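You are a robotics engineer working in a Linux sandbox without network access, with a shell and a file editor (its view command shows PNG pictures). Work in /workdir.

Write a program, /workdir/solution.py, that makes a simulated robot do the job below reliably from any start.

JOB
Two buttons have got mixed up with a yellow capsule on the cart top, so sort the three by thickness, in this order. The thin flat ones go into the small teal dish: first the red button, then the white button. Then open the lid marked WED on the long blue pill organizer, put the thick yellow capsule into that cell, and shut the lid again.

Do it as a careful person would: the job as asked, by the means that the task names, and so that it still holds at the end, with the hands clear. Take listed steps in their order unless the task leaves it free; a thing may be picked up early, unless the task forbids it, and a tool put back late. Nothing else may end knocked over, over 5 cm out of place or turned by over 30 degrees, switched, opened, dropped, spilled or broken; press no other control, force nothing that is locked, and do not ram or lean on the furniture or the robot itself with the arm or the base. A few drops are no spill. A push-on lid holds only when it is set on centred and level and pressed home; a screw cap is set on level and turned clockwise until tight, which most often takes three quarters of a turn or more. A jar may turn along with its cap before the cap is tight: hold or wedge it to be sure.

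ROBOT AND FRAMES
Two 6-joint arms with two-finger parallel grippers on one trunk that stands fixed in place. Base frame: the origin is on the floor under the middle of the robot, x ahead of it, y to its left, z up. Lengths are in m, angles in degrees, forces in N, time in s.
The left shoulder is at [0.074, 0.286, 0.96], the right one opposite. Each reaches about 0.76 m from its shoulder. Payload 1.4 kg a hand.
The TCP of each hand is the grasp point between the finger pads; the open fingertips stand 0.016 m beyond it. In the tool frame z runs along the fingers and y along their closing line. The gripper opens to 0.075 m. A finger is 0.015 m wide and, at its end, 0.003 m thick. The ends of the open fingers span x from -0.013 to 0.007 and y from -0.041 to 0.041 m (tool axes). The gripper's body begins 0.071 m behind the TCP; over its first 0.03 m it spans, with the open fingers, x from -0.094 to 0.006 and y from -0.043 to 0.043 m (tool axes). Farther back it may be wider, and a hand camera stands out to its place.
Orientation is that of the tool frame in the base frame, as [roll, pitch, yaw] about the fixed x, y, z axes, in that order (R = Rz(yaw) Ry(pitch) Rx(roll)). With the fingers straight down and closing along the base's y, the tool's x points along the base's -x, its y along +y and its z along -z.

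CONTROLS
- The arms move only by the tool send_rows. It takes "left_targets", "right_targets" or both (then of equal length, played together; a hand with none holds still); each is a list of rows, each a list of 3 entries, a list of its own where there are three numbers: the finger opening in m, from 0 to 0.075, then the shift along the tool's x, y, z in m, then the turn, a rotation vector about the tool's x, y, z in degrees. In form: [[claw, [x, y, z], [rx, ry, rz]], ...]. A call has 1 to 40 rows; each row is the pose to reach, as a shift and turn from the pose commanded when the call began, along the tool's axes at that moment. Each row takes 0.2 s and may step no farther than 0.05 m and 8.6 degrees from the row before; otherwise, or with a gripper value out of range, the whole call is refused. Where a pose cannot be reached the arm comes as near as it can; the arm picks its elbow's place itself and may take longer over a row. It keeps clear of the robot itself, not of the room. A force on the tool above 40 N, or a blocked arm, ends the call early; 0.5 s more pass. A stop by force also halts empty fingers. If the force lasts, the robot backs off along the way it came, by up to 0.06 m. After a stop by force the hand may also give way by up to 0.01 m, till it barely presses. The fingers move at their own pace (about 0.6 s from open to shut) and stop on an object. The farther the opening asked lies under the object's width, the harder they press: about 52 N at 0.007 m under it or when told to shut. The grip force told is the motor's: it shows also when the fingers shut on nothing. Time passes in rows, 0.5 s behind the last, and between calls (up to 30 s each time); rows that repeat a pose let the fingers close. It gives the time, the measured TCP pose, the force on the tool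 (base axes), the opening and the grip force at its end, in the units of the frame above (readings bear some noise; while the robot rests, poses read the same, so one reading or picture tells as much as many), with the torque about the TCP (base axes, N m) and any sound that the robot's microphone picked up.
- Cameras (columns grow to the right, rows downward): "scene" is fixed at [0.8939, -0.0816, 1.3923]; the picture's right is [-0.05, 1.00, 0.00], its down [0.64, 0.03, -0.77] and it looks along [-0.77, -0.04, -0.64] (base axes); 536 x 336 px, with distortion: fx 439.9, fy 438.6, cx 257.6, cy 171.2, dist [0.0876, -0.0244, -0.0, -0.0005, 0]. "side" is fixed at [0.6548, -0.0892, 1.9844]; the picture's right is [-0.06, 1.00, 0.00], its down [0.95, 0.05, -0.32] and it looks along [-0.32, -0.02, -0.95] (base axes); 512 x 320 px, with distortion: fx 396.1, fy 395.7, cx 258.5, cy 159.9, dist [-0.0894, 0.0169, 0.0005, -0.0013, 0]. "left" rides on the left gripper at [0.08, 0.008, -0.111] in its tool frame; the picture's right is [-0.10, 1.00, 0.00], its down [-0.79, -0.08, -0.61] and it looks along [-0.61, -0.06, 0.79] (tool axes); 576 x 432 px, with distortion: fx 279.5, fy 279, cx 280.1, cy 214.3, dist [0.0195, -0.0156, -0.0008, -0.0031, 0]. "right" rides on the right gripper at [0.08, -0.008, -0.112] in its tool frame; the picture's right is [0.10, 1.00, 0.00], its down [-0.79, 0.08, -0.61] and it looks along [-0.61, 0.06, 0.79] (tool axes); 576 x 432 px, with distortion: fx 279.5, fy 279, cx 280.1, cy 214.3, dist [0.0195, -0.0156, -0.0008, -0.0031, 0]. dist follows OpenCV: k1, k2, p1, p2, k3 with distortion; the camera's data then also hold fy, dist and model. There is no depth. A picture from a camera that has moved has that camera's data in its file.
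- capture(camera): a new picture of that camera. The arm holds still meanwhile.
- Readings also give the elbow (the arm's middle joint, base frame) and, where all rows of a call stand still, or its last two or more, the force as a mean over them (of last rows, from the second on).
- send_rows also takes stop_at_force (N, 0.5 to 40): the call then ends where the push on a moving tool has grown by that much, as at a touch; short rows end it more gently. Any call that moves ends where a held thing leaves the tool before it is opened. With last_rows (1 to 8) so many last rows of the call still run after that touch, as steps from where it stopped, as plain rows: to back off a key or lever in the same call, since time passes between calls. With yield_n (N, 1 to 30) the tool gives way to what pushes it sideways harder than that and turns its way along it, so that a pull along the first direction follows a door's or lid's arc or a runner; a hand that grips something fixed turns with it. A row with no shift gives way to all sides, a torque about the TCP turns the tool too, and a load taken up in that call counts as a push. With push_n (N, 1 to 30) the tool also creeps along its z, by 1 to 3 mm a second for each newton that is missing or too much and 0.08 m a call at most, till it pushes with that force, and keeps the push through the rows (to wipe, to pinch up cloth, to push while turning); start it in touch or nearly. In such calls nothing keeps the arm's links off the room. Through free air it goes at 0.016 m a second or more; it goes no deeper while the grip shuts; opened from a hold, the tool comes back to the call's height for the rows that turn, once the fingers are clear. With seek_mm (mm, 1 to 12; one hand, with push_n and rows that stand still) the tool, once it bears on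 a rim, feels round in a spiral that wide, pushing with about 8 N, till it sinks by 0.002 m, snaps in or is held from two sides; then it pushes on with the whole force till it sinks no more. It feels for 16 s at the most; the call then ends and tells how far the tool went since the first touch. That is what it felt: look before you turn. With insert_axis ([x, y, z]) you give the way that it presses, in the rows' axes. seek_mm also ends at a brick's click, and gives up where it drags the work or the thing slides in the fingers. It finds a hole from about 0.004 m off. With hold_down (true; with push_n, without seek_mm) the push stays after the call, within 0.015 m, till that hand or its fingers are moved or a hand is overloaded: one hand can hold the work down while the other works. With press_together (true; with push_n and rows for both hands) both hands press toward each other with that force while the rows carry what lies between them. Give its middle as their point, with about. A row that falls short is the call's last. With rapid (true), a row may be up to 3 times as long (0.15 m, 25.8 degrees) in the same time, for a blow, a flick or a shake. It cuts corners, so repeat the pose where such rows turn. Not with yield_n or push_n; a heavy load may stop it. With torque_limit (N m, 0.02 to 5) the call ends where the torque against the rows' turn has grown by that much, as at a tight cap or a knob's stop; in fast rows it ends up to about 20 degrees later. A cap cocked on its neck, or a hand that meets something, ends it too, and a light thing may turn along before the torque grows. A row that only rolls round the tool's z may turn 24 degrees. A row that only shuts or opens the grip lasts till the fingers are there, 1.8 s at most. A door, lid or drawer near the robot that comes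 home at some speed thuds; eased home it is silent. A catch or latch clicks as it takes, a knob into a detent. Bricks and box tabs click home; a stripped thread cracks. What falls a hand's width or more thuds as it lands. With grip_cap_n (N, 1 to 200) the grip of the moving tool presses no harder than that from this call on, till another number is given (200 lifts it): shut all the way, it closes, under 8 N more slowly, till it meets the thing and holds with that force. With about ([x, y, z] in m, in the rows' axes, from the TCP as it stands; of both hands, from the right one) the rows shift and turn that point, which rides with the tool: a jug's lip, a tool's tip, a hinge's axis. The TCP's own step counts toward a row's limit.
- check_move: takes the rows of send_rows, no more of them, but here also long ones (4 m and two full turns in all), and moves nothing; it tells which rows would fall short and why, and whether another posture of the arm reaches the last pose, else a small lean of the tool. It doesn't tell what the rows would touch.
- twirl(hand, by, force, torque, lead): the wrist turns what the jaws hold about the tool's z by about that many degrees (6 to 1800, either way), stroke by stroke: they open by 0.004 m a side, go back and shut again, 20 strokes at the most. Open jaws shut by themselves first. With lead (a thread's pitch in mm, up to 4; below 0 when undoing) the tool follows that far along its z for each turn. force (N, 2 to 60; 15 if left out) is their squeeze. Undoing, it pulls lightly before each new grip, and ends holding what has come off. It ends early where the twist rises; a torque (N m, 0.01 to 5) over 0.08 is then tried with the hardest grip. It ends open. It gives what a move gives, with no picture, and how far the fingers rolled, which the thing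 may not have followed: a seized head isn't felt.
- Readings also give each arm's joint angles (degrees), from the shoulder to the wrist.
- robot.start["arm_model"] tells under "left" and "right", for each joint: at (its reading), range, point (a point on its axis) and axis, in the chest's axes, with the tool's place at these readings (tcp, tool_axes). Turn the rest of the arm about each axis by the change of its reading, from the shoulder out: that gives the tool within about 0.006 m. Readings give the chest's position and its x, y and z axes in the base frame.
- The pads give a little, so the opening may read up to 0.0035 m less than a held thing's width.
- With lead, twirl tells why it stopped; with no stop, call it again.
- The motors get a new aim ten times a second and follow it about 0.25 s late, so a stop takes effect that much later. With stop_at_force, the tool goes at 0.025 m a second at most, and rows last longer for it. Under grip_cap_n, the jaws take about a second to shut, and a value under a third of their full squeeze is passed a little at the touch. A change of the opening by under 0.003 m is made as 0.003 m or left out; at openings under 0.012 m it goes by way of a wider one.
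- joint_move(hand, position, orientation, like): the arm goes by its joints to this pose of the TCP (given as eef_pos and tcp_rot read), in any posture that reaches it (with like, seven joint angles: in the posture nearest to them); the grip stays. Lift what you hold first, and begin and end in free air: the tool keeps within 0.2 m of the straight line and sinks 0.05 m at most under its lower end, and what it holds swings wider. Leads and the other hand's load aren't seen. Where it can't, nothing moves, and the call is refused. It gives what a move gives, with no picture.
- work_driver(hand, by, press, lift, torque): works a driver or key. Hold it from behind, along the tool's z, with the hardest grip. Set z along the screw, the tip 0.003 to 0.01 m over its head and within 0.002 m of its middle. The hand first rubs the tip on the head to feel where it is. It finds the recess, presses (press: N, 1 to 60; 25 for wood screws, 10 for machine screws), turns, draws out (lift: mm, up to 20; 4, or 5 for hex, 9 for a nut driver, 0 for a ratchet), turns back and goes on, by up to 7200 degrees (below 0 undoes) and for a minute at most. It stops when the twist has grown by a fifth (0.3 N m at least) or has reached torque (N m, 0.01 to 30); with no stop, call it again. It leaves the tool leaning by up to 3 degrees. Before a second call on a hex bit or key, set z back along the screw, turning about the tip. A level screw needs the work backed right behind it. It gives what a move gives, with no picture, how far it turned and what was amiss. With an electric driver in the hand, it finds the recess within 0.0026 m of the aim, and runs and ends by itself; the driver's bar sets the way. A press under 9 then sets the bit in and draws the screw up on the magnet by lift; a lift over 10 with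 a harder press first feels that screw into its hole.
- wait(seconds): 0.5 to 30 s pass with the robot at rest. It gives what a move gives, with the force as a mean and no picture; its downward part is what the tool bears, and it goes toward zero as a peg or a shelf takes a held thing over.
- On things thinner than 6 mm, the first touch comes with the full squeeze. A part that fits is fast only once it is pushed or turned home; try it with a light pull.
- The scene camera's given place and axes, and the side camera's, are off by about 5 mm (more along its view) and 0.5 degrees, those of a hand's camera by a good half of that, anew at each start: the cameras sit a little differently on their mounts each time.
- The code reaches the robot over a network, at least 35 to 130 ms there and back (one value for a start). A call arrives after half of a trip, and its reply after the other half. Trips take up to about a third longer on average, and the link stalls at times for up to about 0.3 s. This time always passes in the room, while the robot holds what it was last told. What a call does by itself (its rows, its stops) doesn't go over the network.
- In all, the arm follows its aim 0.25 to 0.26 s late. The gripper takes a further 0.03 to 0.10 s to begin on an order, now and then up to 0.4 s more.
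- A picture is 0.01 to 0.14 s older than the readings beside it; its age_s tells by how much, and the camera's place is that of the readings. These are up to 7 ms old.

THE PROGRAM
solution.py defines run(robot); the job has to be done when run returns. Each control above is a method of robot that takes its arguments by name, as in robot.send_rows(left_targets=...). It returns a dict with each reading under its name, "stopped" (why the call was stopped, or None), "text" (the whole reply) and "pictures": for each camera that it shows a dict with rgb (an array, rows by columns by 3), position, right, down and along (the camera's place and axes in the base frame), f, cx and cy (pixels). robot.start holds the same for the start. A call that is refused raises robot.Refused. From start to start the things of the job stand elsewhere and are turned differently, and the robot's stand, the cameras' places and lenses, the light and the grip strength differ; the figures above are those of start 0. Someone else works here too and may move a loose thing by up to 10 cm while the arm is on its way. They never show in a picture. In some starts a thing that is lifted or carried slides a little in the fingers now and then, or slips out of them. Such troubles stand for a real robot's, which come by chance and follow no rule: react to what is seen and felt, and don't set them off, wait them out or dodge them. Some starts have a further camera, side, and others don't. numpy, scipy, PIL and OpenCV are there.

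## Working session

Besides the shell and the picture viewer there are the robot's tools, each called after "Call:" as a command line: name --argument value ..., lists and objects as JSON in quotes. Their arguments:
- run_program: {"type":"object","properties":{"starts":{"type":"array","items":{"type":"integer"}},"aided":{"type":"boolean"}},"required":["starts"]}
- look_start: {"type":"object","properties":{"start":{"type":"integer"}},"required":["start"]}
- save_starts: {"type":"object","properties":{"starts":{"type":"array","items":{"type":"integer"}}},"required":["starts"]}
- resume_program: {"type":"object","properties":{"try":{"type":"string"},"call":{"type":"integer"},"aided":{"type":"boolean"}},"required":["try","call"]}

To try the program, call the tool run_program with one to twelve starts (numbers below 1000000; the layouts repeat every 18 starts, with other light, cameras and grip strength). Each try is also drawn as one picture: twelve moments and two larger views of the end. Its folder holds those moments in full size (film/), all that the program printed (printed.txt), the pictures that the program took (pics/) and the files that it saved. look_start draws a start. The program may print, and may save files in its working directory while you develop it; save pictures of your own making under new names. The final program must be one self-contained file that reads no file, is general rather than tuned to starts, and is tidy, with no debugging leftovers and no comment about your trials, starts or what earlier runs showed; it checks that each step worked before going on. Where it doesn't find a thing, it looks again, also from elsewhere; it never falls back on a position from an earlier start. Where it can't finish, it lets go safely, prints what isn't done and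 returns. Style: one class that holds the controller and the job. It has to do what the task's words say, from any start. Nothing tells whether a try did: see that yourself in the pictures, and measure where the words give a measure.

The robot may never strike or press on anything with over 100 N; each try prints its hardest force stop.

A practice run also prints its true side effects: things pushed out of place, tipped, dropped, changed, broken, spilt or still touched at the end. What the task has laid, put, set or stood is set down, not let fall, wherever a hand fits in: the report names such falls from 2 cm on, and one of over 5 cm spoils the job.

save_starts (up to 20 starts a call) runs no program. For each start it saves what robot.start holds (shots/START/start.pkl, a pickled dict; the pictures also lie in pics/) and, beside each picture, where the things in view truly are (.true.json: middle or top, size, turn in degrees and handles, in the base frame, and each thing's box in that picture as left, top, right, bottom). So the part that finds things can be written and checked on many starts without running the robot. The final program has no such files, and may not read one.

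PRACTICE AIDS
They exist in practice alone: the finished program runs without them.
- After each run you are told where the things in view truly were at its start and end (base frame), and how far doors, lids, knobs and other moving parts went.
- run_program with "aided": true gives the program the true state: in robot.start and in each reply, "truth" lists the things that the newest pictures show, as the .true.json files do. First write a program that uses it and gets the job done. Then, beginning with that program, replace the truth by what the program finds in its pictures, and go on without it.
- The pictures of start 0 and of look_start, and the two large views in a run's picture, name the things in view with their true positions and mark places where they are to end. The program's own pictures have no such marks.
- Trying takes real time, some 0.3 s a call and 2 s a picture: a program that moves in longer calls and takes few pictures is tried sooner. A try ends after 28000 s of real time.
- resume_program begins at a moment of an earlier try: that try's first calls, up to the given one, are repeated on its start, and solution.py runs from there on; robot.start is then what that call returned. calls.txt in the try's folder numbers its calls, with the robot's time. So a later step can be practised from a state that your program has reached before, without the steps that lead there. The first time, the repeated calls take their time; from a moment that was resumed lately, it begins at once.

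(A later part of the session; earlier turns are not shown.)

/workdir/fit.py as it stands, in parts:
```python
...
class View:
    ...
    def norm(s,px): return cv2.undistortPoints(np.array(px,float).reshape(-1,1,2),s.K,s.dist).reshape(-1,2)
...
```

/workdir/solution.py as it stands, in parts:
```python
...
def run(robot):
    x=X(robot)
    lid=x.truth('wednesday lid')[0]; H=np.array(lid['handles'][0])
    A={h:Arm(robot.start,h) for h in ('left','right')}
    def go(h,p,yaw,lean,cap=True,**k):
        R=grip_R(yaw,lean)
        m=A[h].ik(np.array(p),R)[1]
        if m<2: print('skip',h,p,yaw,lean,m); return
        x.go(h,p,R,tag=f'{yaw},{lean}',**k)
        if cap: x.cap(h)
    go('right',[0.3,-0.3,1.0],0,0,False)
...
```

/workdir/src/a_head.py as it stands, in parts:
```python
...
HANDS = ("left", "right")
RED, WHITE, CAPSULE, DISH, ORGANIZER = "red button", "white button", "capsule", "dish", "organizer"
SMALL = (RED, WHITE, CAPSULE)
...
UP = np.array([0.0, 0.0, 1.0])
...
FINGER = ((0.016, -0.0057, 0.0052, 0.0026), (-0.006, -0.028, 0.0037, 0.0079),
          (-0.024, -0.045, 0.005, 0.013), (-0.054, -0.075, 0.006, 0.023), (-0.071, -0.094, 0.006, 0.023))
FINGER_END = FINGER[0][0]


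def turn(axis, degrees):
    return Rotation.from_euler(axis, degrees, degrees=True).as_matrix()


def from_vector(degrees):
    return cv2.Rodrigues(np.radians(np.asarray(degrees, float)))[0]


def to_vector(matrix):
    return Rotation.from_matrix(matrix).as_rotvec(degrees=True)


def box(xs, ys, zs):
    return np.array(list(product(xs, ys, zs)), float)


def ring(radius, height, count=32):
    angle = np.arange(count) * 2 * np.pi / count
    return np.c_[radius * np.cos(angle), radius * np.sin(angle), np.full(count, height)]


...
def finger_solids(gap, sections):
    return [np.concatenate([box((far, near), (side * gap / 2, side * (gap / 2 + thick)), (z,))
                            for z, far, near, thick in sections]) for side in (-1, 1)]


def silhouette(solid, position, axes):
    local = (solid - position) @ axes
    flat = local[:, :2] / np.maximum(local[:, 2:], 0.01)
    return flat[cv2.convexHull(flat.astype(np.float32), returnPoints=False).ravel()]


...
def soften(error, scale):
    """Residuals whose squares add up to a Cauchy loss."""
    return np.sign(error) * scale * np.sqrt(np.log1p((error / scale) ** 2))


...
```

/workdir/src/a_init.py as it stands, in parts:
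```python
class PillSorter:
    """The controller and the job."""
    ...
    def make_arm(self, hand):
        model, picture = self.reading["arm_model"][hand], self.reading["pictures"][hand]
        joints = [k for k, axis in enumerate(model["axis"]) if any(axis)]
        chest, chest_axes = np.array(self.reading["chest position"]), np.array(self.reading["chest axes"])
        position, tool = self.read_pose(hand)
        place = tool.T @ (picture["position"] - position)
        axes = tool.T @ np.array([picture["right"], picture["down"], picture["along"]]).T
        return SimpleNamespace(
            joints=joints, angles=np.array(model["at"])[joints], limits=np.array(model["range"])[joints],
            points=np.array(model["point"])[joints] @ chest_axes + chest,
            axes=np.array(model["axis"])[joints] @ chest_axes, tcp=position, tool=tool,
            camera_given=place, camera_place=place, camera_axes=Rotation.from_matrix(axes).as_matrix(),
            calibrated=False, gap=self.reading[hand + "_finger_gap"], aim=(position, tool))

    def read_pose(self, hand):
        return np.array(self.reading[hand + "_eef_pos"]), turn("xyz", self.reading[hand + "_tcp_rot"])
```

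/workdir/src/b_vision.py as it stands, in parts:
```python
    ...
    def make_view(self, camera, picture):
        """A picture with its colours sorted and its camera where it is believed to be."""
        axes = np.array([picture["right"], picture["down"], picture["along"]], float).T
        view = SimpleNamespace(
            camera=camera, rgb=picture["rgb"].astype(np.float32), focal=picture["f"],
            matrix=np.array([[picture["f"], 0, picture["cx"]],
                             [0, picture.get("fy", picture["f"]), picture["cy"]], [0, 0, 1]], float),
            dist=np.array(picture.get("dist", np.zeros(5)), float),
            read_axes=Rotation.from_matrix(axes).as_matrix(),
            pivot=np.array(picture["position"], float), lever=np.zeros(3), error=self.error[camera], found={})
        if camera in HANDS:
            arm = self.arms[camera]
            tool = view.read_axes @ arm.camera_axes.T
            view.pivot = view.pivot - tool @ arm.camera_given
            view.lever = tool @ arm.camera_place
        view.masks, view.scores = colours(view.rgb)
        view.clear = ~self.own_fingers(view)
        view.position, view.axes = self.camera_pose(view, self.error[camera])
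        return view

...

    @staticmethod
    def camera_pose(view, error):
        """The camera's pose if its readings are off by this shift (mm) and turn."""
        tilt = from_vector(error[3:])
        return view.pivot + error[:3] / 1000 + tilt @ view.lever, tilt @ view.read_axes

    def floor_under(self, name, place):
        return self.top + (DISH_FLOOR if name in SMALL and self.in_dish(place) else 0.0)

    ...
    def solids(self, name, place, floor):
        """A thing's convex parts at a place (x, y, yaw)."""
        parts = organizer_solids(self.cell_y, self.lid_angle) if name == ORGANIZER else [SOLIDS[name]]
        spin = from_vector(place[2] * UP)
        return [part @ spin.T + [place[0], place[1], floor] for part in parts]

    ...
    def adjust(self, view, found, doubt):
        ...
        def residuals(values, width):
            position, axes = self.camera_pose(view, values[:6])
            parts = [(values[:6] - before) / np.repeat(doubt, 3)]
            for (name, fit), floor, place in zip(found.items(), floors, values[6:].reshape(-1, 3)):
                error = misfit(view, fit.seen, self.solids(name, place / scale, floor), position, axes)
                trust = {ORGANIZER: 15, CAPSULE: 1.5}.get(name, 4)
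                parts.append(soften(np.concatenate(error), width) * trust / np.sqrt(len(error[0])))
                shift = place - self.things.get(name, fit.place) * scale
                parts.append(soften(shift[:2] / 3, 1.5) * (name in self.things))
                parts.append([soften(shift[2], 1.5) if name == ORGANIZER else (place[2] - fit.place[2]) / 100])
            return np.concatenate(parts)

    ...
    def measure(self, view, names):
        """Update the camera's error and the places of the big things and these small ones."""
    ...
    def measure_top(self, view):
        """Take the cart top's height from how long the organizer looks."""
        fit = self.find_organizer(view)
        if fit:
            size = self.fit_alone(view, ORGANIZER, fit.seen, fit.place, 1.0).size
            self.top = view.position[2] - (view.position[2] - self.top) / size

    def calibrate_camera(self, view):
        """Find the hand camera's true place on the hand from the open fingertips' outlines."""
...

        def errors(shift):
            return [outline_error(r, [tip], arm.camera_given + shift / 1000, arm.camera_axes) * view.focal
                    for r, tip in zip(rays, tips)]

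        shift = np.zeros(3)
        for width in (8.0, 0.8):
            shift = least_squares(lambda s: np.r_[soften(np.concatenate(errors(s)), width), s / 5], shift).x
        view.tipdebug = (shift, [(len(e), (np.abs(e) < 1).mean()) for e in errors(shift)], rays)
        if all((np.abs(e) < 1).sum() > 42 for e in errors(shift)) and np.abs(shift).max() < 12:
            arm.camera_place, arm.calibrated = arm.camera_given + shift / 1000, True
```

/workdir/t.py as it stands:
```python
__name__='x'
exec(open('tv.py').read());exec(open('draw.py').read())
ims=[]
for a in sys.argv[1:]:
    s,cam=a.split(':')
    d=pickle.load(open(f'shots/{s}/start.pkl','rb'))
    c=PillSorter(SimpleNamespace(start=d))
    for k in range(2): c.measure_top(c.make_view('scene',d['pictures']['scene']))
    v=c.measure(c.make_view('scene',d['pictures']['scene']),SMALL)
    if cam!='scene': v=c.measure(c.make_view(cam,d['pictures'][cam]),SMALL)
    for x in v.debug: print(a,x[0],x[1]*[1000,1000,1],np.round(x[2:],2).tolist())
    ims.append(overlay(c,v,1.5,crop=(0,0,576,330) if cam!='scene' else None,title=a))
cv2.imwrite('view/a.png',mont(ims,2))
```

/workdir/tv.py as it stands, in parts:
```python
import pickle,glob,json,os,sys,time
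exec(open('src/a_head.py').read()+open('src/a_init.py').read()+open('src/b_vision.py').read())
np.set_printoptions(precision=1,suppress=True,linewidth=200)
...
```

```bash
cd /workdir && python3 t.py 112:left 15:scene 17:scene 129:scene
```

```text
112:left red button [388.2  32.7 128. ] [0.94, 0.86, 0.96, 123.12]
112:left white button [ 376.8 -113.7 -167.4] [0.93, 0.86, 0.98, 97.18]
112:left white button [ 507.7 -134.   205.5] [1.01, 0.25, 0.41, 48.07]
112:left capsule [397.5  83.2 165.4] [0.96, 0.47, 0.55, 44.27]
15:scene red button [418.   35.6 112.3] [0.97, 0.8, 1.0, 140.01]
15:scene white button [ 414.6 -112.6  124.4] [1.0, 0.88, 1.0, 134.99]
15:scene white button [ 473.2  -80.  -135.5] [1.0, 0.36, 0.77, 89.08]
15:scene white button [ 321.4 -168.    82.1] [1.02, 0.27, 0.64, 25.38]
15:scene white button [ 521.6 -186.7 -136.6] [1.0, 0.23, 0.47, 44.86]
15:scene white button [ 276.7 -165.7 -140.5] [1.01, 0.28, 0.23, 18.06]
15:scene capsule [737.9 -60.3  67.1] [1.01, 0.81, 0.76, 41.07]
15:scene capsule [460.3  76.3 185.3] [1.01, 0.71, 0.87, 35.28]
17:scene white button [ 534.2 -162.7  144.1] [0.98, 0.36, 0.59, 154.95]
17:scene white button [367.1 -65.2 133.5] [1.0, 0.56, 1.0, 131.23]
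17:scene white button [ 402.8 -295.6  186.2] [1.05, 0.26, 0.13, 85.3]
17:scene white button [ 510.  -340.   237.4] [1.07, 0.2, 0.1, 75.08]
17:scene white button [ 599.8 -371.7  133.1] [1.05, 0.09, 0.08, 56.01]
17:scene white button [ 661.2 -164.9  182.1] [1.07, 0.25, 0.4, 66.37]
17:scene capsule [540.6 -28.2  74.4] [1.01, 0.7, 0.78, 30.53]
17:scene capsule [527.3 -21.8 198.9] [1.08, 0.31, 0.11, 18.51]
17:scene capsule [530.1 -24.3 212.2] [1.09, 0.49, 0.18, 17.69]
17:scene capsule [526.4 -22.1 193.1] [1.08, 0.42, 0.15, 12.31]
129:scene red button [392.6 -52.4 131.6] [0.96, 0.81, 1.0, 135.07]
129:scene white button [ 387.2 -108.6  144.3] [0.98, 0.85, 0.97, 115.24]
129:scene white button [ 476.7 -140.7 -139.6] [0.99, 0.28, 0.58, 155.67]
129:scene white button [ 531.3 -274.   191.3] [1.06, 0.25, 0.21, 48.68]
129:scene white button [ 515.1 -226.1  -72.5] [1.06, 0.23, 0.19, 48.1]
129:scene white button [ 410.3 -416.6  115.1] [0.97, 0.18, 0.27, 25.65]
129:scene capsule [643.2 -83.8  61.1] [1.17, 0.34, 0.24, 55.26]
129:scene capsule [430.1   6.9  72.3] [0.99, 0.5, 0.81, 33.08]
```

View /workdir/view/a.png

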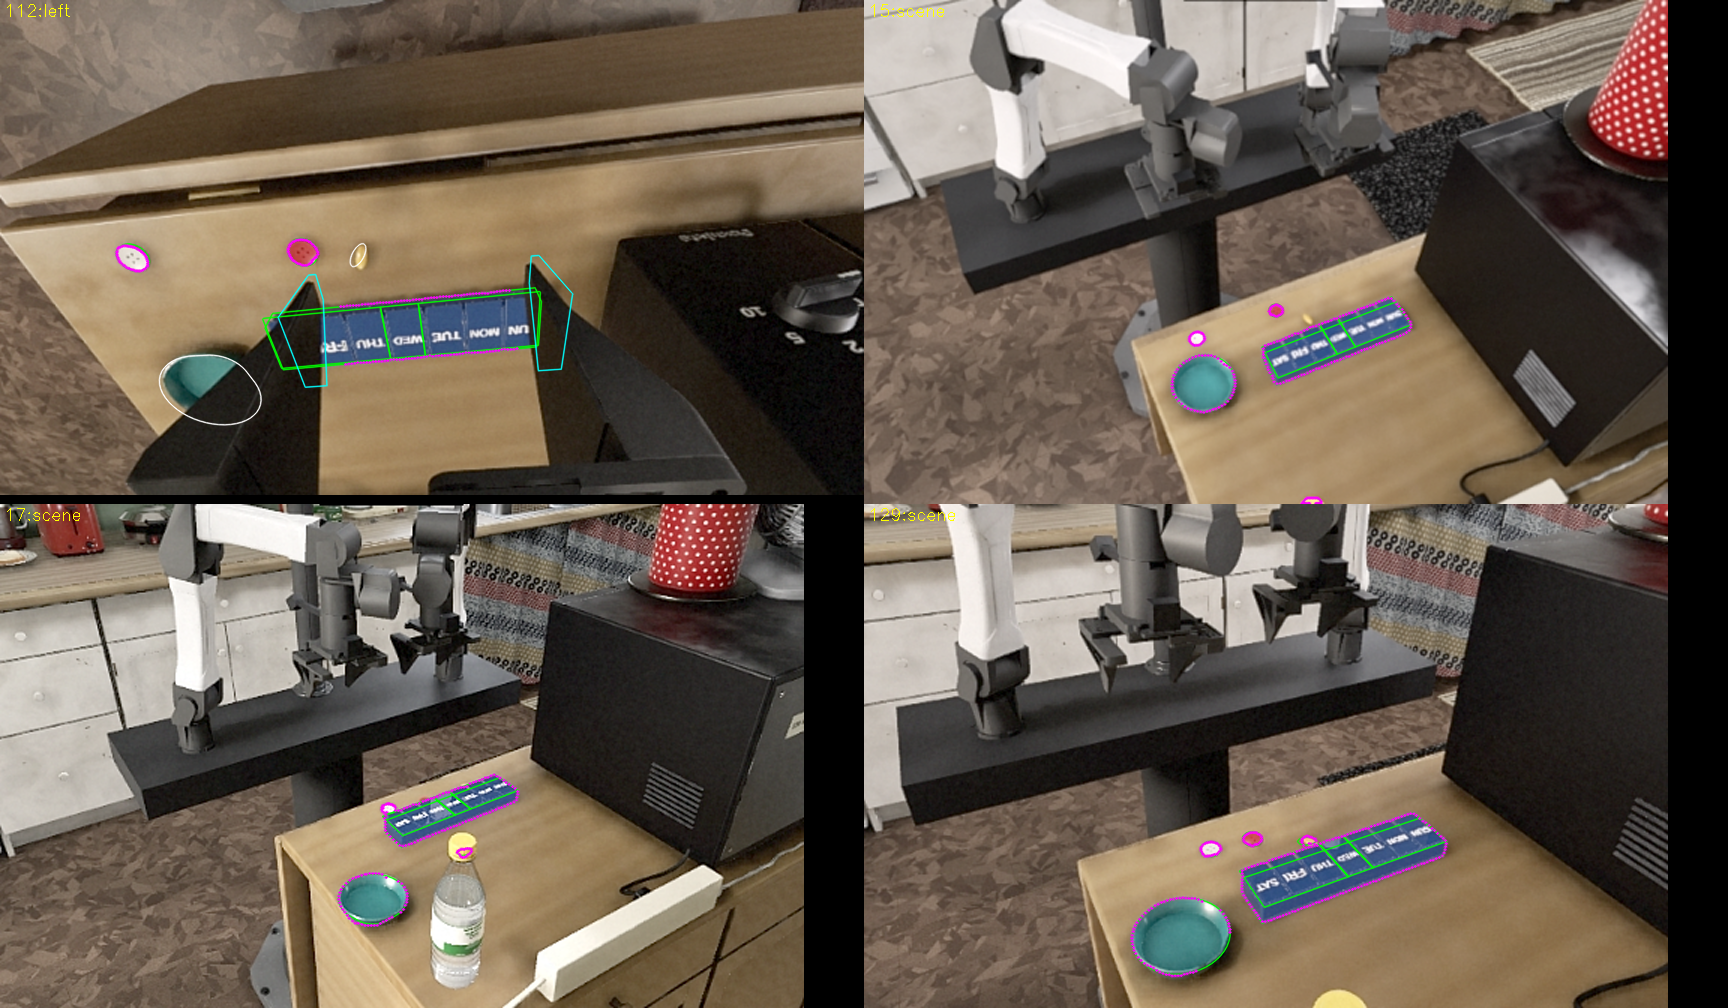

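```bash
cd /workdir && python3 - <<'EOF'
s=open('src/b_vision.py').read()
s=s.replace("parts.append(soften(shift[:2] / 3, 1.5) * (name in self.things))","parts.append(soften(shift[:2] / 3, 2 * width) * (name in self.things))")
open('src/b_vision.py','w').write(s)

s=open('src/a_head.py').read()
s=s.replace('''def box(xs''','''def hand_axes(yaw, lean, roll=0.0):
    """Tool axes with the fingers leant from straight down toward a heading, then rolled."""
    return turn("z", yaw) @ turn("y", 180 - lean) @ turn("z", roll)


def box(xs''')
s=s.replace('''def silhouette(''','''def hand_points(gap):
    """Points that outline the gripper, its camera and the wrist, in the tool's frame."""
    sections = np.array(FINGER)[::-1]
    points = []
    for z in np.arange(FINGER_END, sections[0, 0], -0.005):
        far, near, thick = (np.interp(z, sections[:, 0], sections[:, k]) for k in (1, 2, 3))
        points.append(box(np.linspace(far, near, 4), np.outer((-1, 1), (gap / 2, gap / 2 + thick)).ravel(), (z,)))
    points.append(box(np.linspace(-0.094, 0.02, 4), (-0.048, 0, 0.048), (-0.071, -0.105)))
    points.append(box((0.055, 0.105), (-0.028, 0.028), (-0.098, -0.145)))
    points += [ring(radius, z, 8) for radius, z in ((0.04, -0.13), (0.04, -0.16), (0.06, -0.2))]
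    return np.concatenate(points)


def box_distance(points, low, high):
    beyond = np.maximum(low - points, points - high)
    return np.linalg.norm(np.maximum(beyond, 0), axis=1) + np.minimum(beyond.max(1), 0)


def silhouette(''')
s=s.replace('''FINGER_END = FINGER[0][0]
''','''FINGER_END = FINGER[0][0]
OPEN = 0.075
JOINT_LAG = np.array([0.15, 0.55, 0.4, 0.3, 0.3, 0.3])
''')
open('src/a_head.py','w').write(s)

s=open('src/a_init.py').read()
s=s.replace("calibrated=False, gap=self.reading[hand + \"_finger_gap\"], aim=(position, tool))",
"calibrated=False, gap=min(self.reading[hand + \"_finger_gap\"], OPEN), aim=(position, tool),\n            lead=np.array([-JOINT_LAG, JOINT_LAG]), rising=np.zeros(len(joints), int))")
open('src/a_init.py','w').write(s)
EOF
cat > src/c_motion.py <<'EOF'

    # ---- Moving ----

    def forward(self, hand, angles):
        """The tool's pose as it would be read at these joint angles, and its Jacobian."""
        arm = self.arms[hand]
        spin, shift, points, axes = np.eye(3), np.zeros(3), [], []
        for point, axis, change in zip(arm.points, arm.axes, angles - arm.angles):
            points.append(spin @ point + shift)
            axes.append(spin @ axis)
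            step = from_vector(axis * change)
            shift, spin = shift + spin @ (point - step @ point), spin @ step
        position = spin @ arm.tcp + shift
        return position, spin @ arm.tool, np.c_[np.cross(axes, position - np.array(points)), axes].T

    def inverse(self, hand, pose, angles):
        """Joint angles within the limits that come nearest to a pose, its position first."""
        low, high = (self.arms[hand].limits + [1.5, -1.5]).T
        weight = np.repeat([1.0, 0.1], 3)
        for _ in range(40):
            position, tool, jacobian = self.forward(hand, angles)
            miss = weight * np.r_[pose[0] - position, cv2.Rodrigues(pose[1] @ tool.T)[0].ravel()]
            jacobian = weight[:, None] * jacobian
            for _ in range(2):
                step = np.degrees(np.linalg.solve(jacobian.T @ jacobian + 1e-5 * np.eye(6), jacobian.T @ miss))
                jacobian = jacobian * ~((angles <= low) & (step < 0) | (angles >= high) & (step > 0))
            angles = np.clip(angles + step / max(1.0, np.abs(step).max() / 15), low, high)
            if np.abs(step).max() < 0.005:
                break
        return angles

    def joint_angles(self, hand):
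        angles = np.array(self.reading[hand + "_joint angles"])[self.arms[hand].joints]
        return self.inverse(hand, self.read_pose(hand), angles)

    def pose(self, hand):
        """Where the tool truly is, as far as the pictures have told."""
        position, tool = self.read_pose(hand)
        return position + self.error[hand][:3] / 1000, from_vector(self.error[hand][3:]) @ tool

    def as_read(self, hand, pose):
        return pose[0] - self.error[hand][:3] / 1000, from_vector(-self.error[hand][3:]) @ pose[1]

    def send(self, hand, aims, **options):
        """Command a hand through these poses. Tells whether it went all the way."""
        arm = self.arms[hand]
        for first in range(0, len(aims), 40):
            batch, (position, tool) = aims[first:first + 40], arm.aim
            rows = [[arm.gap, (tool.T @ (p - position)).tolist(), to_vector(tool.T @ r).tolist()] for p, r in batch]
            reply = self.robot.send_rows(**{hand + "_targets": rows}, **options)
            self.reading.update(reply)
            if reply["stopped"] or "out of reach" in reply["text"]:
                arm.aim = self.read_pose(hand)
                return False
            arm.aim = batch[-1]
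        return True

    def glide(self, hand, poses, speed=0.1, touching=False):
        """Move along straight lines through true poses. Each joint is led by as much as it
        trails in its direction, which is learnt anew from every move through free air."""
        arm = self.arms[hand]
        angles, here, aims = self.joint_angles(hand), self.read_pose(hand), [arm.aim]
        for goal in (self.as_read(hand, pose) for pose in poses):
            for pose in between(here, goal, 0.2 * speed, 6.0):
                before, angles = angles, self.inverse(hand, pose, angles)
                arm.rising = np.where(np.abs(angles - before) > 0.05, angles > before, arm.rising)
                led = np.clip(angles + np.choose(arm.rising, arm.lead), *(arm.limits + [0.5, -0.5]).T)
                aims += between(aims[-1], self.forward(hand, led)[:2], 0.045, 8.0)
            here = goal
        if not self.send(hand, aims[1:] + aims[-1:]):
            return False
        if not touching:
            lead = np.clip(led - self.joint_angles(hand), -4, 4)
            arm.lead[arm.rising, np.arange(6)] = lead
            arm.lead[1 - arm.rising, np.arange(6)] = np.where(
                arm.rising, np.minimum(arm.lead[0], lead), np.maximum(arm.lead[1], lead))
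        return True

    def settle(self, hand, pose, within=0.0008, speed=0.05):
        """Bring the tool onto a true pose in free air."""
        for _ in range(4):
            if not self.glide(hand, [pose], speed):
                return False
            if np.linalg.norm(self.pose(hand)[0] - pose[0]) < within:
                return True
        return np.linalg.norm(self.pose(hand)[0] - pose[0]) < within + 0.003

    def grip(self, hand, gap, force=20.0):
        arm = self.arms[hand]
        arm.gap = gap
        self.send(hand, [arm.aim] * 3, grip_cap_n=force)

    def look(self, camera, names=SMALL):
        view = self.make_view(camera, self.robot.capture(camera=camera)["pictures"][camera])
        if camera in HANDS and not self.arms[camera].calibrated:
            self.calibrate_camera(view)
            view.position, view.axes = self.camera_pose(view, view.error)
        return self.measure(view, names)

    def on_organizer(self, point):
        """A point of the organizer's frame in the room."""
        x, y, yaw = self.things[ORGANIZER]
        return turn("z", yaw) @ point + [x, y, self.top]
EOF
python3 - <<'EOF'
s=open('/workdir/src/a_head.py').read()
s=s.replace('''def box(xs''','''def between(start, end, step, swing):
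    """Poses after one pose up to another, in steps of at most this length and this turn."""
    shift, spin = end[0] - start[0], to_vector(end[1] @ start[1].T)
    count = int(max(np.linalg.norm(shift) / step, np.linalg.norm(spin) / swing)) + 1
    return [(start[0] + shift * k / count, from_vector(spin * k / count) @ start[1]) for k in range(1, count + 1)]


def box(xs''')
open('/workdir/src/a_head.py','w').write(s)
s=open('/workdir/src/b_vision.py').read()
s=s.replace('''            pivot=np.array(picture["position"], float), lever=np.zeros(3), error''','''            pivot=np.array(picture["position"], float), tool=np.eye(3), error''')
s=s.replace('''            tool = view.read_axes @ arm.camera_axes.T
            view.pivot = view.pivot - tool @ arm.camera_given
            view.lever = tool @ arm.camera_place
''','''            view.tool = view.read_axes @ arm.camera_axes.T
            view.pivot = view.pivot - view.tool @ arm.camera_given
''')
s=s.replace('''    @staticmethod
    def camera_pose(view, error):''','''    def camera_pose(self, view, error):''')
s=s.replace('''        return view.pivot + error[:3] / 1000 + tilt @ view.lever,''','''        lever = view.tool @ self.arms[view.camera].camera_place if view.camera in HANDS else np.zeros(3)
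        return view.pivot + error[:3] / 1000 + tilt @ lever,''')
open('/workdir/src/b_vision.py','w').write(s)
EOF
cat > t2.py <<'EOF'
import pickle,os
exec(''.join(open(f'src/{f}.py').read() for f in ['a_head','a_init','b_vision','c_motion']))
np.set_printoptions(precision=1,suppress=True,linewidth=200)
d=pickle.load(open('shots/0/start.pkl','rb'))
c=PillSorter(SimpleNamespace(start=d))
print([round(pickle.load(open(f'shots/{s}/start.pkl','rb'))['chest position'][2],3) for s in range(18)])
print(hand_axes(0,0).round(2),hand_axes(0,55,90).round(2))
def ik(h,p,R):
    a=c.arms[h]; q=c.inverse(h,(np.array(p),R),np.array([a.angles[0],35,80,60,90,a.angles[5]]))
    P,T,_=c.forward(h,q); return q,round(np.linalg.norm(to_vector(T@R.T)),1)
for p in [(0.39,-0.027,0.84),(0.43,-0.027,0.84),(0.48,0.05,0.84),(0.40,0.1,0.84),(0.44,0.197,0.84)]:
  for lean in (55,70):
    for yaw in (0,-25):
      print(p,lean,yaw,*ik('left',p,hand_axes(yaw,lean,90)),*ik('left',p,hand_axes(yaw,lean,-90)))
EOF
python3 t2.py
```

```text
[0.96, 0.96, 0.96, 0.96, 0.96, 0.96, 0.96, 0.96, 0.96, 0.96, 0.96, 0.96, 0.96, 0.96, 0.96, 0.96, 0.96, 0.96]
[[-1.  0.  0.]
 [ 0.  1.  0.]
 [-0.  0. -1.]] [[-0.   0.6  0.8]
 [ 1.   0.   0. ]
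 [-0.   0.8 -0.6]]
(0.39, -0.027, 0.84) 55 0 [ 62.4  39.5 105.5   1.5 136.5 -42.4] 0.0 [ 53.7  28.1 133.7 -29.4 129.3 116.5] 9.0
(0.39, -0.027, 0.84) 55 -25 [ 58.7  31.  126.4 -27.4 117.  -69.1] 0.0 [ 45.6  25.9 137.6 -36.7 106.8 102.2] 0.0
(0.39, -0.027, 0.84) 70 0 [ 64.9  44.4 113.2 -27.  148.3 -53.9] 0.0 [ 58.2  37.  136.  -50.3 142.8 116.5] 1.5
(0.39, -0.027, 0.84) 70 -25 [ 60.6  39.7 133.3 -59.  123.1 -76.3] 0.0 [ 46.9  37.2 144.1 -69.9 110.6  97.8] 0.0
(0.43, -0.027, 0.84) 55 0 [ 57.8  42.6 100.5  -0.5 133.8 -47.7] 0.0 [ 49.3  31.4 126.2 -24.9 127.  116.5] 5.8
(0.43, -0.027, 0.84) 55 -25 [ 53.6  34.2 120.8 -26.4 113.  -72.7] 0.0 [ 40.9  29.8 130.3 -34.1 103.   99.3] 0.0
(0.43, -0.027, 0.84) 70 0 [ 60.1  47.1 108.8 -29.8 144.5 -59.4] 0.0 [ 53.   39.2 130.  -48.  138.6 114.4] 0.0
(0.43, -0.027, 0.84) 70 -25 [ 55.1  42.  127.9 -57.1 118.1 -78.8] 0.0 [ 41.9  39.4 137.1 -65.7 105.9  95.9] 0.0
(0.48, 0.05, 0.84) 55 0 [ 46.   37.6 112.1 -14.5 126.1 -59.3] 0.0 [ 36.   29.4 129.2 -27.7 118.8 112.6] 0.0
(0.48, 0.05, 0.84) 55 -25 [ 39.9  31.4 127.3 -32.8 102.1 -81.4] 0.0 [ 25.9  29.9 130.7 -35.6  90.8  90.5] 0.0
(0.48, 0.05, 0.84) 70 0 [ 48.1  43.9 119.7 -45.  134.4 -69.2] 0.0 [ 38.1  38.7 136.  -59.8 125.4 105. ] 0.0
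(0.48, 0.05, 0.84) 70 -25 [ 40.7  40.3 134.2 -63.8 104.7 -84.5] 0.0 [ 25.9  39.5 137.5 -67.   90.9  90.3] 0.0
(0.4, 0.1, 0.84) 55 0 [ 50.1  24.3 135.9 -22.8 128.9 -55.6] 0.0 [ 37.5  16.5 152.3 -37.4 120.  113.8] 0.0
(0.4, 0.1, 0.84) 55 -25 [ 42.6  19.1 150.5 -43.3 104.3 -79.7] 0.0 [ 23.6  17.8 153.8 -46.5  88.9  89.2] 0.0
(0.4, 0.1, 0.84) 70 0 [ 53.   34.7 142.5 -56.1 138.6 -65.6] 0.0 [ 40.4  33.2 158.3 -76.  127.6 106.2] 0.0
(0.4, 0.1, 0.84) 70 -25 [ 44.   35.2 156.5 -80.7 107.8 -83.3] 0.0 [ 23.5  35.8 159.7 -85.4  88.6  89.5] 0.0
(0.44, 0.197, 0.84) 55 0 [ 31.1  20.6 146.2 -37.5 115.  -71. ] 0.0 [ 13.7  16.9 155.  -46.  101.2  97.9] 0.0
(0.44, 0.197, 0.84) 55 -25 [ 19.7  17.2 154.6 -46.7  85.6 -93.1] 0.0 [  1.2  19.7 148.9 -41.1  70.7  75.8] 0.0
(0.44, 0.197, 0.84) 70 0 [ 33.3  34.7 152.3 -73.5 121.  -77.4] 0.0 [ 14.9  35.5 160.8 -85.7 104.   95.2] 0.0
(0.44, 0.197, 0.84) 70 -25 [ 19.3  35.7 160.5 -86.1  84.6 -92. ] 0.0 [ -0.6  35.  154.9 -78.   66.1  80.7] 0.0
```

```bash
cd /workdir && cat > t2.py <<'EOF'
import pickle,os,re
exec(''.join(open(f'src/{f}.py').read() for f in ['a_head','a_init','b_vision','c_motion']))
np.set_printoptions(precision=2,suppress=True,linewidth=200)
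L=pickle.load(open('runs/003_start0/log.pkl','rb'))
c=PillSorter(SimpleNamespace(start=L[0][1]))
lines=[l for l in open('runs/003_start0/printed.txt') if ' p=[' in l]
D={h:[] for h in HANDS}
for l,(t,o) in zip(lines,[x for x in L if x[0]=='go']):
    h='left' if ' left ' in l else 'right'
    c.reading.update(o)
    e=np.array(re.search(r' err=\[(.*?)\]',l)[1].split(),float)/1000; r=np.array(re.search(r'rerr=\[(.*?)\]',l)[1].split(),float)
    q=c.joint_angles(h); p,R=c.read_pose(h)
    qa=c.inverse(h,(p-e,from_vector(-r)@R),q)
    J=c.forward(h,q)[2]
    tau=J.T@np.r_[o[h+'_force'],o[h+'_ft_torque']]
    D[h].append((qa-q,tau))
    print(h[0],qa-q,tau)
for h in HANDS:
    A=np.array(D[h])
    for j in range(6):
        k=np.polyfit(A[:,0,j],A[:,1,j],1); print(h,j,k,np.degrees(k[0]),np.std(A[:,1,j]-np.polyval(k,A[:,0,j])))
EOF
python3 t2.py
```

```text
r [-0.13 -0.3  -0.06  0.06  0.1  -0.23] [ 0.13 -0.32 -1.81 -1.22 -0.11  0.12]
l [-0.08  0.5  -0.01 -0.09  0.27 -0.13] [-0.12 -0.96 -1.5  -1.12 -0.05  0.17]
l [-0.17  0.83 -0.88  0.01 -0.05 -0.37] [-0.15  1.19  2.41  2.16  0.07 -0.2 ]
l [-0.22 -0.14  0.67 -0.68  0.47 -0.41] [ 0.14 -1.16 -2.49 -2.04 -0.15  0.27]
l [ 0.17 -0.65  0.39 -0.32  0.59  0.47] [ 0.7  -0.37 -2.23 -1.85 -0.35  0.19]
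l [ 0.25 -0.68  0.45 -0.46  0.42 -0.34] [ 0.55 -0.17 -1.75 -1.21 -0.4   0.19]
l [-0.31  1.11 -1.23  0.71 -0.54 -0.41] [ 0.72  1.36  2.81  2.37 -0.11 -0.24]
l [ 0.19 -0.64 -0.24  0.22  0.36  0.4 ] [ 0.02 -0.27 -2.19 -1.86 -0.07  0.25]
l [-0.18 -0.9   0.37 -0.15 -0.54 -0.33] [ 0.59  0.43  0.71  0.39 -0.16  0.12]
l [-0.35 -1.02 -0.33  0.27 -0.02 -0.05] [ 0.35  1.18  1.84  0.9  -0.09 -0.06]
r [ 0.18  0.51  0.02 -0.43  0.22  0.29] [-0.31  1.    2.82  1.99  0.17 -0.26]
r [-0.31  0.61 -0.12  0.02 -0.36 -0.27] [ 0.3   1.71  3.46  2.75 -0.06 -0.13]
r [ 0.09  0.68 -0.2  -0.17 -0.24 -0.59] [ 0.18 -0.68 -0.77 -0.4  -0.11  0.06]
r [-0.28  0.46  1.36  0.65 -0.38  0.64] [ 0.66 -1.92 -2.06 -0.69 -0.13 -0.05]
r [-0.36  0.82  0.88 -1.13  1.26 -0.24] [ 0.64 -2.36 -2.84 -0.95 -0.11  0.14]
r [-0.09  0.13  0.32 -1.44 -1.75 -0.59] [ 0.13 -0.2   0.32  0.36  0.07  0.07]
r [-0.29 -0.18 -0.9   0.43 -0.36 -0.4 ] [ 0.14  1.06  1.73  0.75 -0.02  0.16]
l [ 0.22  0.87 -1.05  0.7  -0.32  0.52] [-0.19  1.5   3.23  2.75  0.21 -0.42]
r [ 0.2   0.43 -0.6   0.46 -0.29 -0.33] [0.62 1.01 2.65 1.84 0.01 0.34]
r [ 0.17 -0.98  0.58  0.02 -0.43  0.16] [-0.1  -0.11 -0.31 -0.19  0.09 -0.01]
r [-0.01 -0.36 -0.68  0.13  0.28  0.31] [ 0.32  1.03  1.74  0.81 -0.12  0.06]
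l [ 0.16 -0.87  0.47 -0.58  0.42 -0.57] [ 0.12  0.13 -0.99 -0.73 -0.23  0.12]
l [ 0.1   1.32  0.83 -0.48 -0.12  0.12] [ 0.06 -2.63 -1.75 -0.45  0.27 -0.07]
l [-0.39  1.55 -0.32  1.02 -0.5  -0.39] [ 0.17 -1.08  0.46  0.54  0.29 -0.04]
l [ 0.23 -0.67  0.53  0.22  0.67  0.28] [ 0.58 -0.26 -1.67 -1.13 -0.39  0.18]
left 0 [-0.05  0.25] -2.7513677415257156 0.3123296100173207
left 1 [-0.23 -0.07] -13.14318062106353 1.1049863906092128
left 2 [-2.61 -0.29] -149.65552290679318 1.0720107275677746
left 3 [ 1.98 -0.15] 113.30661710785466 1.2217471395854194
left 4 [-0.35 -0.06] -20.1045049241502 0.1628891041969515
left 5 [-0.04  0.03] -2.0281965033856433 0.20029457845803073
right 0 [-0.67  0.19] -38.56372447572736 0.25950142623797473
right 1 [-0.56  0.11] -32.00505015014567 1.209068898047697
right 2 [-2.13  0.56] -122.01934569942226 1.5285801122851232
right 3 [0.29 0.5 ] 16.734377905636425 1.2285473524137591
right 4 [-0.05 -0.04] -2.971275243380826 0.09211007957995196
right 5 [-0.19  0.02] -10.942327509561254 0.13256836834383498
```

```bash
cd /workdir && cat >> src/c_motion.py <<'EOF'

    def bear(self, hand, force):
        """Press on what the tool touches, by leading each soft joint as this force needs."""
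        arm = self.arms[hand]
        angles = self.joint_angles(hand)
        torque = self.forward(hand, angles)[2][:3].T @ force
        led = angles + np.choose(torque > 0, arm.lead) * np.tanh(np.abs(torque) / 0.2) + torque / JOINT_STIFFNESS
        pose = self.forward(hand, np.clip(led, *(arm.limits + [0.5, -0.5]).T))[:2]
        return self.send(hand, between(arm.aim, pose, 0.004, 2.0) + [pose])
EOF
sed -i 's/^JOINT_LAG = .*/&\nJOINT_STIFFNESS = np.array([2.5, 2.5, 2.5, 0.7, 0.7, 0.7])/' src/a_head.py
cat > src/dev.py <<'EOF'

import pickle, time
np.set_printoptions(precision=1, suppress=True, linewidth=200)
KEY = {RED: 'button', WHITE: 'button', CAPSULE: 'capsule', DISH: 'dish', ORGANIZER: 'organizer'}
def rays_px(v,r): return cv2.projectPoints(np.c_[r,np.ones(len(r))],np.zeros(3),np.zeros(3),v.matrix,v.dist)[0].reshape(-1,2)
def overlay(c,v,sc=2,gamma=0.7,title=''):
    im=(255*(np.clip(v.rgb,0,255)/255)**gamma).astype(np.uint8)[:,:,::-1]
    im=cv2.resize(im,None,fx=sc,fy=sc,interpolation=cv2.INTER_CUBIC)
    P=lambda px:np.round(((px+.5)*sc-.5)*16).astype(np.int32)
    for n,p in c.things.items():
        for s in c.solids(n,p,c.floor_under(n,p)):
            h=silhouette(s,v.position,v.axes)
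            if np.abs(h).max()<3: cv2.polylines(im,[P(rays_px(v,h))],True,(0,255,0) if n in v.found else (255,255,255),1,cv2.LINE_AA,4)
    R=[f.seen[0] for f in v.found.values()]+list(getattr(v,'tipdebug',[0,0,[]])[2])
    if v.camera in HANDS:
        a=c.arms[v.camera]
        for s in finger_solids(c.reading[v.camera+'_finger_gap'],FINGER[:2]):
            cv2.polylines(im,[P(rays_px(v,silhouette(s,a.camera_place,a.camera_axes)))],True,(255,255,0),1,cv2.LINE_AA,4)
    for r in R:
        for p in P(rays_px(v,r)): cv2.circle(im,tuple(map(int,p)),14,(255,0,255),-1,cv2.LINE_AA,4)
    cv2.putText(im,title,(4,40),0,1,(0,255,255),2)
    return im

class Spy:
    def __init__(s, robot):
        s.r, s.start, s.Refused, s.n, s.truth = robot, robot.start, robot.Refused, 0, robot.start.get('truth') or []
        s.log = [('start', robot.start)]
    def __getattr__(s, k):
        def f(**kw):
            s.n += 1
            o = getattr(s.r, k)(**kw)
            s.truth = o.get('truth') or s.truth
            extra = [l for l in o['text'].split('\n') if l and not l.startswith(('left', 'right', 'time_s', 'chest')) or 'reach' in l]
            if k != 'capture' and (extra or o['stopped']): print(f'   #{s.n} |', o['stopped'], extra)
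            s.keys = set(getattr(s, 'keys', ())) | set(o)
            return o
        return f

class Dev(PillSorter):
    def __init__(self, robot):
        self.shots = []
        super().__init__(Spy(robot))
    def true(self, key):
        return [t for t in self.robot.truth if t['name'].endswith(key)]
    def state(self):
        o, l = self.true('organizer'), self.true('wednesday lid')
        others = [(t['name'].split()[-2], t['now']) for t in self.true('day lid') if 'wednes' not in t['name'] and abs(t['now']) > 0.5]
        return f"org {[(t['centre'], t['yaw'], t['tilt']) for t in o]} lid {[t['now'] for t in l]} {others or ''}"
    def make_view(self, camera, picture):
        v = super().make_view(camera, picture); v.picture = picture
        return v
    def measure(self, view, *a, **k):
        import copy
        before = copy.deepcopy({k: v for k, v in self.__dict__.items() if k not in ('robot', 'shots', 'reading')})
        before['reading'] = {k: v for k, v in self.reading.items() if k not in ('pictures', 'truth')}
        v = super().measure(view, *a, **k)
        n = self.robot.n
        self.shots.append((n, v.camera, v.picture, before, self.robot.truth, a))
        line = f'#{n} look {v.camera} err {self.error[v.camera]}'
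        off = np.zeros(2)
        o = self.true('organizer')
        if o and ORGANIZER in self.things: off = (self.things[ORGANIZER][:2] - o[0]['centre'][:2]) * 1000
        for name in v.found:
            T = self.true(KEY[name]); line += f' {name[:3]}'
            if T:
                t = min(T, key=lambda t: np.hypot(*(self.things[name][:2] - t['centre'][:2])))
                line += f"{(self.things[name][:2] - t['centre'][:2]) * 1000 - off * (name != ORGANIZER)}"
            else: line += f'{self.things[name] * [1000, 1000, 1]}'
        if hasattr(v, 'tipdebug'): line += f' tips {v.tipdebug[0]} {self.arms[v.camera].calibrated}'
        print(line)
        cv2.imwrite(f'o{n:03d}_{v.camera}.jpg', overlay(self, v, title=f'{n} {v.camera}'))
        return v
    def glide(self, hand, poses, *a, **k):
        ok = super().glide(hand, poses, *a, **k)
        p, R = self.pose(hand)
        print(f"#{self.robot.n} t={self.reading['time_s']} {hand} to {poses[-1][0]*1000} miss {(p-poses[-1][0])*1000} {np.linalg.norm(to_vector(R@poses[-1][1].T)):.1f}deg F {self.reading[hand+'_force']} {'' if ok else 'NOT OK'}")
        return ok
    def grip(self, hand, *a, **k):
        r = super().grip(hand, *a, **k)
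        print(f"#{self.robot.n} {hand} grip {a} -> {self.reading[hand+'_finger_gap']} {self.reading[hand+'_grasp_force']}")
        return r
    def dump(self):
        pickle.dump((self.robot.start, self.shots), open('shots.pkl', 'wb'))
EOF
cat > exp/e3.py <<'EOF'

def run(robot):
    c = Dev(robot)
    try: job(c)
    finally: c.dump()
def job(c):
    S = c.robot.start['pictures']
    for k in range(2): c.measure_top(c.make_view('scene', S['scene']))
    c.measure(c.make_view('scene', S['scene']), ())
    O = c.on_organizer
    def at(point, R, tip=(0,0,FINGER_END)): return O(np.array(point)) - R @ np.array(tip), R
    def show(tag=''):
        print(tag, {h: (np.round((c.pose(h)[0]+c.pose(h)[1][:,2]*FINGER_END-O(np.zeros(3)))*1000,1).tolist(), c.reading[h+'_force']) for h in HANDS}, c.state())
    c.glide('right', [at((-0.07,-0.12,0.13), hand_axes(10,10))]); c.look('right'); c.look('right')
    c.glide('right', [at((-0.07,-0.2,0.13), hand_axes(30,20))]); c.look('right')
    c.glide('left', [at((-0.07,0.0,0.13), hand_axes(0,10))]); c.look('left')
    c.glide('left', [at((-0.0,0.0,0.07), hand_axes(0,25))]); c.look('left')
    c.glide('left', [at((-0.13,0.07,0.1), hand_axes(-20,55,90))]); c.look('left')
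    # hold
    Rr = hand_axes(70,35)
    c.glide('right', [at((-0.018,-0.06,0.07), Rr)]); c.look('right')
    c.grip('right', 0.0, 20)
    c.settle('right', at((-0.016,-0.046,0.04), Rr)); c.look('right')
    c.settle('right', at((-0.016,-0.046,0.035), Rr))
    c.glide('right', [at((-0.016,-0.046,0.027), Rr)], 0.02, True); show('touch'); c.look('right')
    c.bear('right', -12*UP); show('bear'); c.look('right'); show()
    Rl = hand_axes(-20,55,90); gap=0.03; tip=(0,-gap/2,FINGER_END)
    c.grip('left', gap)
    c.settle('left', at((-0.08,0.018,0.04), Rl, tip)); c.look('left')
    c.settle('left', at((-0.046,0.004,0.017), Rl, tip)); c.look('left')
    c.settle('left', at((-0.046,0.004,0.016), Rl, tip))
    c.settle('left', at((-0.0285,0.0,0.016), Rl, tip)); c.look('left'); c.look('scene',()); show('under')
    for z in np.arange(0.019,0.055,0.003):
        c.glide('left', [at((-0.0285+max(0,z-0.035)*0.5,0.0,z), Rl, tip)], 0.02, True); show(f'z {z:.3f}')
    c.look('left'); c.look('scene',()); show()
    print(c.robot.keys)
EOF
cat > build.sh <<'EOF'
#!/bin/sh
# build.sh [tail files]: concatenates the parts into solution.py
cd /workdir; cat src/a_head.py src/a_init.py src/b_vision.py src/c_motion.py $(ls src/d_*.py src/e_*.py 2>/dev/null) "$@" > solution.py; python3 -c "import ast;ast.parse(open('solution.py').read())"
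EOF
chmod +x build.sh; ./build.sh src/dev.py exp/e3.py
```

```text
(no output)
```

Call:
run_program --starts '[0]' --aided true

```text
start 0: the program crashed; ended at 2 s after 1 calls; force stops 0; side effects: none; picture: runs/006_start0/film.png
truly, at the start (base frame, m): coat button middle [0.356, -0.119, 0.802], turned -9.0 degrees; pill dish middle [0.47, -0.217, 0.81], turned 0.0 degrees; coat button middle [0.379, -0.207, 0.802], turned 74.0 degrees; morning pill organizer wednesday lid middle [0.465, -0.027, 0.826], turned to -0.0 degrees (shut 0.0, open 110.0); fish oil capsule middle [0.38, 0.039, 0.805], turned 160.0 degrees; morning pill organizer wednesday cell top [0.47, -0.027, 0.804], turned -90.0 degrees; morning pill organizer saturday lid middle [0.465, -0.134, 0.826], turned to -0.0 degrees (shut 0.0, open 110.0); morning pill organizer monday lid middle [0.465, 0.044, 0.826], turned to -0.0 degrees (shut 0.0, open 110.0); morning pill organizer friday lid middle [0.465, -0.099, 0.826], turned to -0.0 degrees (shut 0.0, open 110.0); morning pill organizer sunday lid middle [0.465, 0.08, 0.826], turned to -0.0 degrees (shut 0.0, open 110.0); morning pill organizer tuesday lid middle [0.465, 0.009, 0.826], turned to -0.0 degrees (shut 0.0, open 110.0); morning pill organizer thursday lid middle [0.465, -0.063, 0.826], turned to -0.0 degrees (shut 0.0, open 110.0); morning pill organizer middle [0.47, -0.027, 0.812], turned -90.0 degrees; microwave timer middle [0.383, 0.32, 0.93], turned to 0.0 degrees (shut 0.0, open 200.0); cart leaf bracket middle [0.339, 0.334, 0.733], turned to 0.0 degrees (shut 0.0, open 90.0); lid middle [0.75, -0.237, 1.01], turned 90.0 degrees
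truly, at the end (base frame, m): coat button middle [0.356, -0.119, 0.802], turned -9.0 degrees; pill dish middle [0.47, -0.217, 0.81], turned 0.0 degrees; coat button middle [0.379, -0.207, 0.802], turned 74.0 degrees; morning pill organizer wednesday lid middle [0.465, -0.027, 0.826], turned to -0.0 degrees (shut 0.0, open 110.0); fish oil capsule middle [0.38, 0.039, 0.805], turned 160.0 degrees; morning pill organizer wednesday cell top [0.47, -0.027, 0.804], turned -90.0 degrees; morning pill organizer saturday lid middle [0.465, -0.134, 0.826], turned to -0.0 degrees (shut 0.0, open 110.0); morning pill organizer friday lid middle [0.465, -0.099, 0.826], turned to -0.0 degrees (shut 0.0, open 110.0); morning pill organizer thursday lid middle [0.465, -0.063, 0.826], turned to -0.0 degrees (shut 0.0, open 110.0); morning pill organizer middle [0.47, -0.027, 0.812], turned -90.0 degrees; morning pill organizer tuesday lid middle [0.465, 0.009, 0.826], turned to -0.0 degrees (shut 0.0, open 110.0); morning pill organizer monday lid middle [0.465, 0.044, 0.826], turned to -0.0 degrees (shut 0.0, open 110.0); morning pill organizer sunday lid middle [0.465, 0.08, 0.826], turned to -0.0 degrees (shut 0.0, open 110.0); microwave timer middle [0.383, 0.32, 0.93], turned to 0.0 degrees (shut 0.0, open 200.0); water bottle middle [0.75, -0.237, 0.906], turned 90.0 degrees; lid middle [0.75, -0.237, 1.01], turned 90.0 degrees
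truly, parts that move: morning pill organizer wednesday lid turns from 0 (shut) to 110 (open) degrees: -0 at the start, -0 to -0 on the way, -0 at the end; morning pill organizer saturday lid turns from 0 (shut) to 110 (open) degrees: -0 at the start, -0 to -0 on the way, -0 at the end; morning pill organizer monday lid turns from 0 (shut) to 110 (open) degrees: -0 at the start, -0 to -0 on the way, -0 at the end; morning pill organizer friday lid turns from 0 (shut) to 110 (open) degrees: -0 at the start, -0 to -0 on the way, -0 at the end; morning pill organizer sunday lid turns from 0 (shut) to 110 (open) degrees: -0 at the start, -0 to -0 on the way, -0 at the end; morning pill organizer tuesday lid turns from 0 (shut) to 110 (open) degrees: -0 at the start, -0 to -0 on the way, -0 at the end; morning pill organizer thursday lid turns from 0 (shut) to 110 (open) degrees: -0 at the start, -0 to -0 on the way, -0 at the end; microwave timer turns from 0 (shut) to 200 (open) degrees: 0 at the start, 0 to 0 on the way, 0 at the end
#0 look scene err [-0.  0.  0. -0. -0.  0.] org[ 15.9 -11.4] dis[-1.7 -0.9]
Traceback (most recent call last):
  File "solution.py", line 741, in run
    try: job(c)
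         ~~~^^^
  File "solution.py", line 751, in job
    c.glide('right', [at((-0.07,-0.12,0.13), hand_axes(10,10))]); c.look('right'); c.look('right')
    ~~~~~~~^^^^^^^^^^^^^^^^^^^^^^^^^^^^^^^^^^^^^^^^^^^^^^^^^^^^^
  File "solution.py", line 728, in glide
    ok = super().glide(hand, poses, *a, **k)
  File "solution.py", line 612, in glide
    if not self.send(hand, aims[1:] + aims[-1:]):
           ~~~~~~~~~^^^^^^^^^^^^^^^^^^^^^^^^^^^^
  File "solution.py", line 592, in send
    reply = self.robot.send_rows(**{hand + "_targets": rows}, **options)
  File "solution.py", line 689, in f
    s.keys = set(getattr(s, 'keys', ())) | set(o)
             ~~~^^^^^^^^^^^^^^^^^^^^^^^^
TypeError: 'function' object is not iterable
```

```bash
cd /workdir && sed -i "s/s.keys = set(getattr(s, 'keys', ())) | set(o)/s.keys |= set(o)/; s/s.log = \[('start', robot.start)\]/s.keys = set()/" src/dev.py && ./build.sh src/dev.py exp/e3.py
```

```text
(no output)
```

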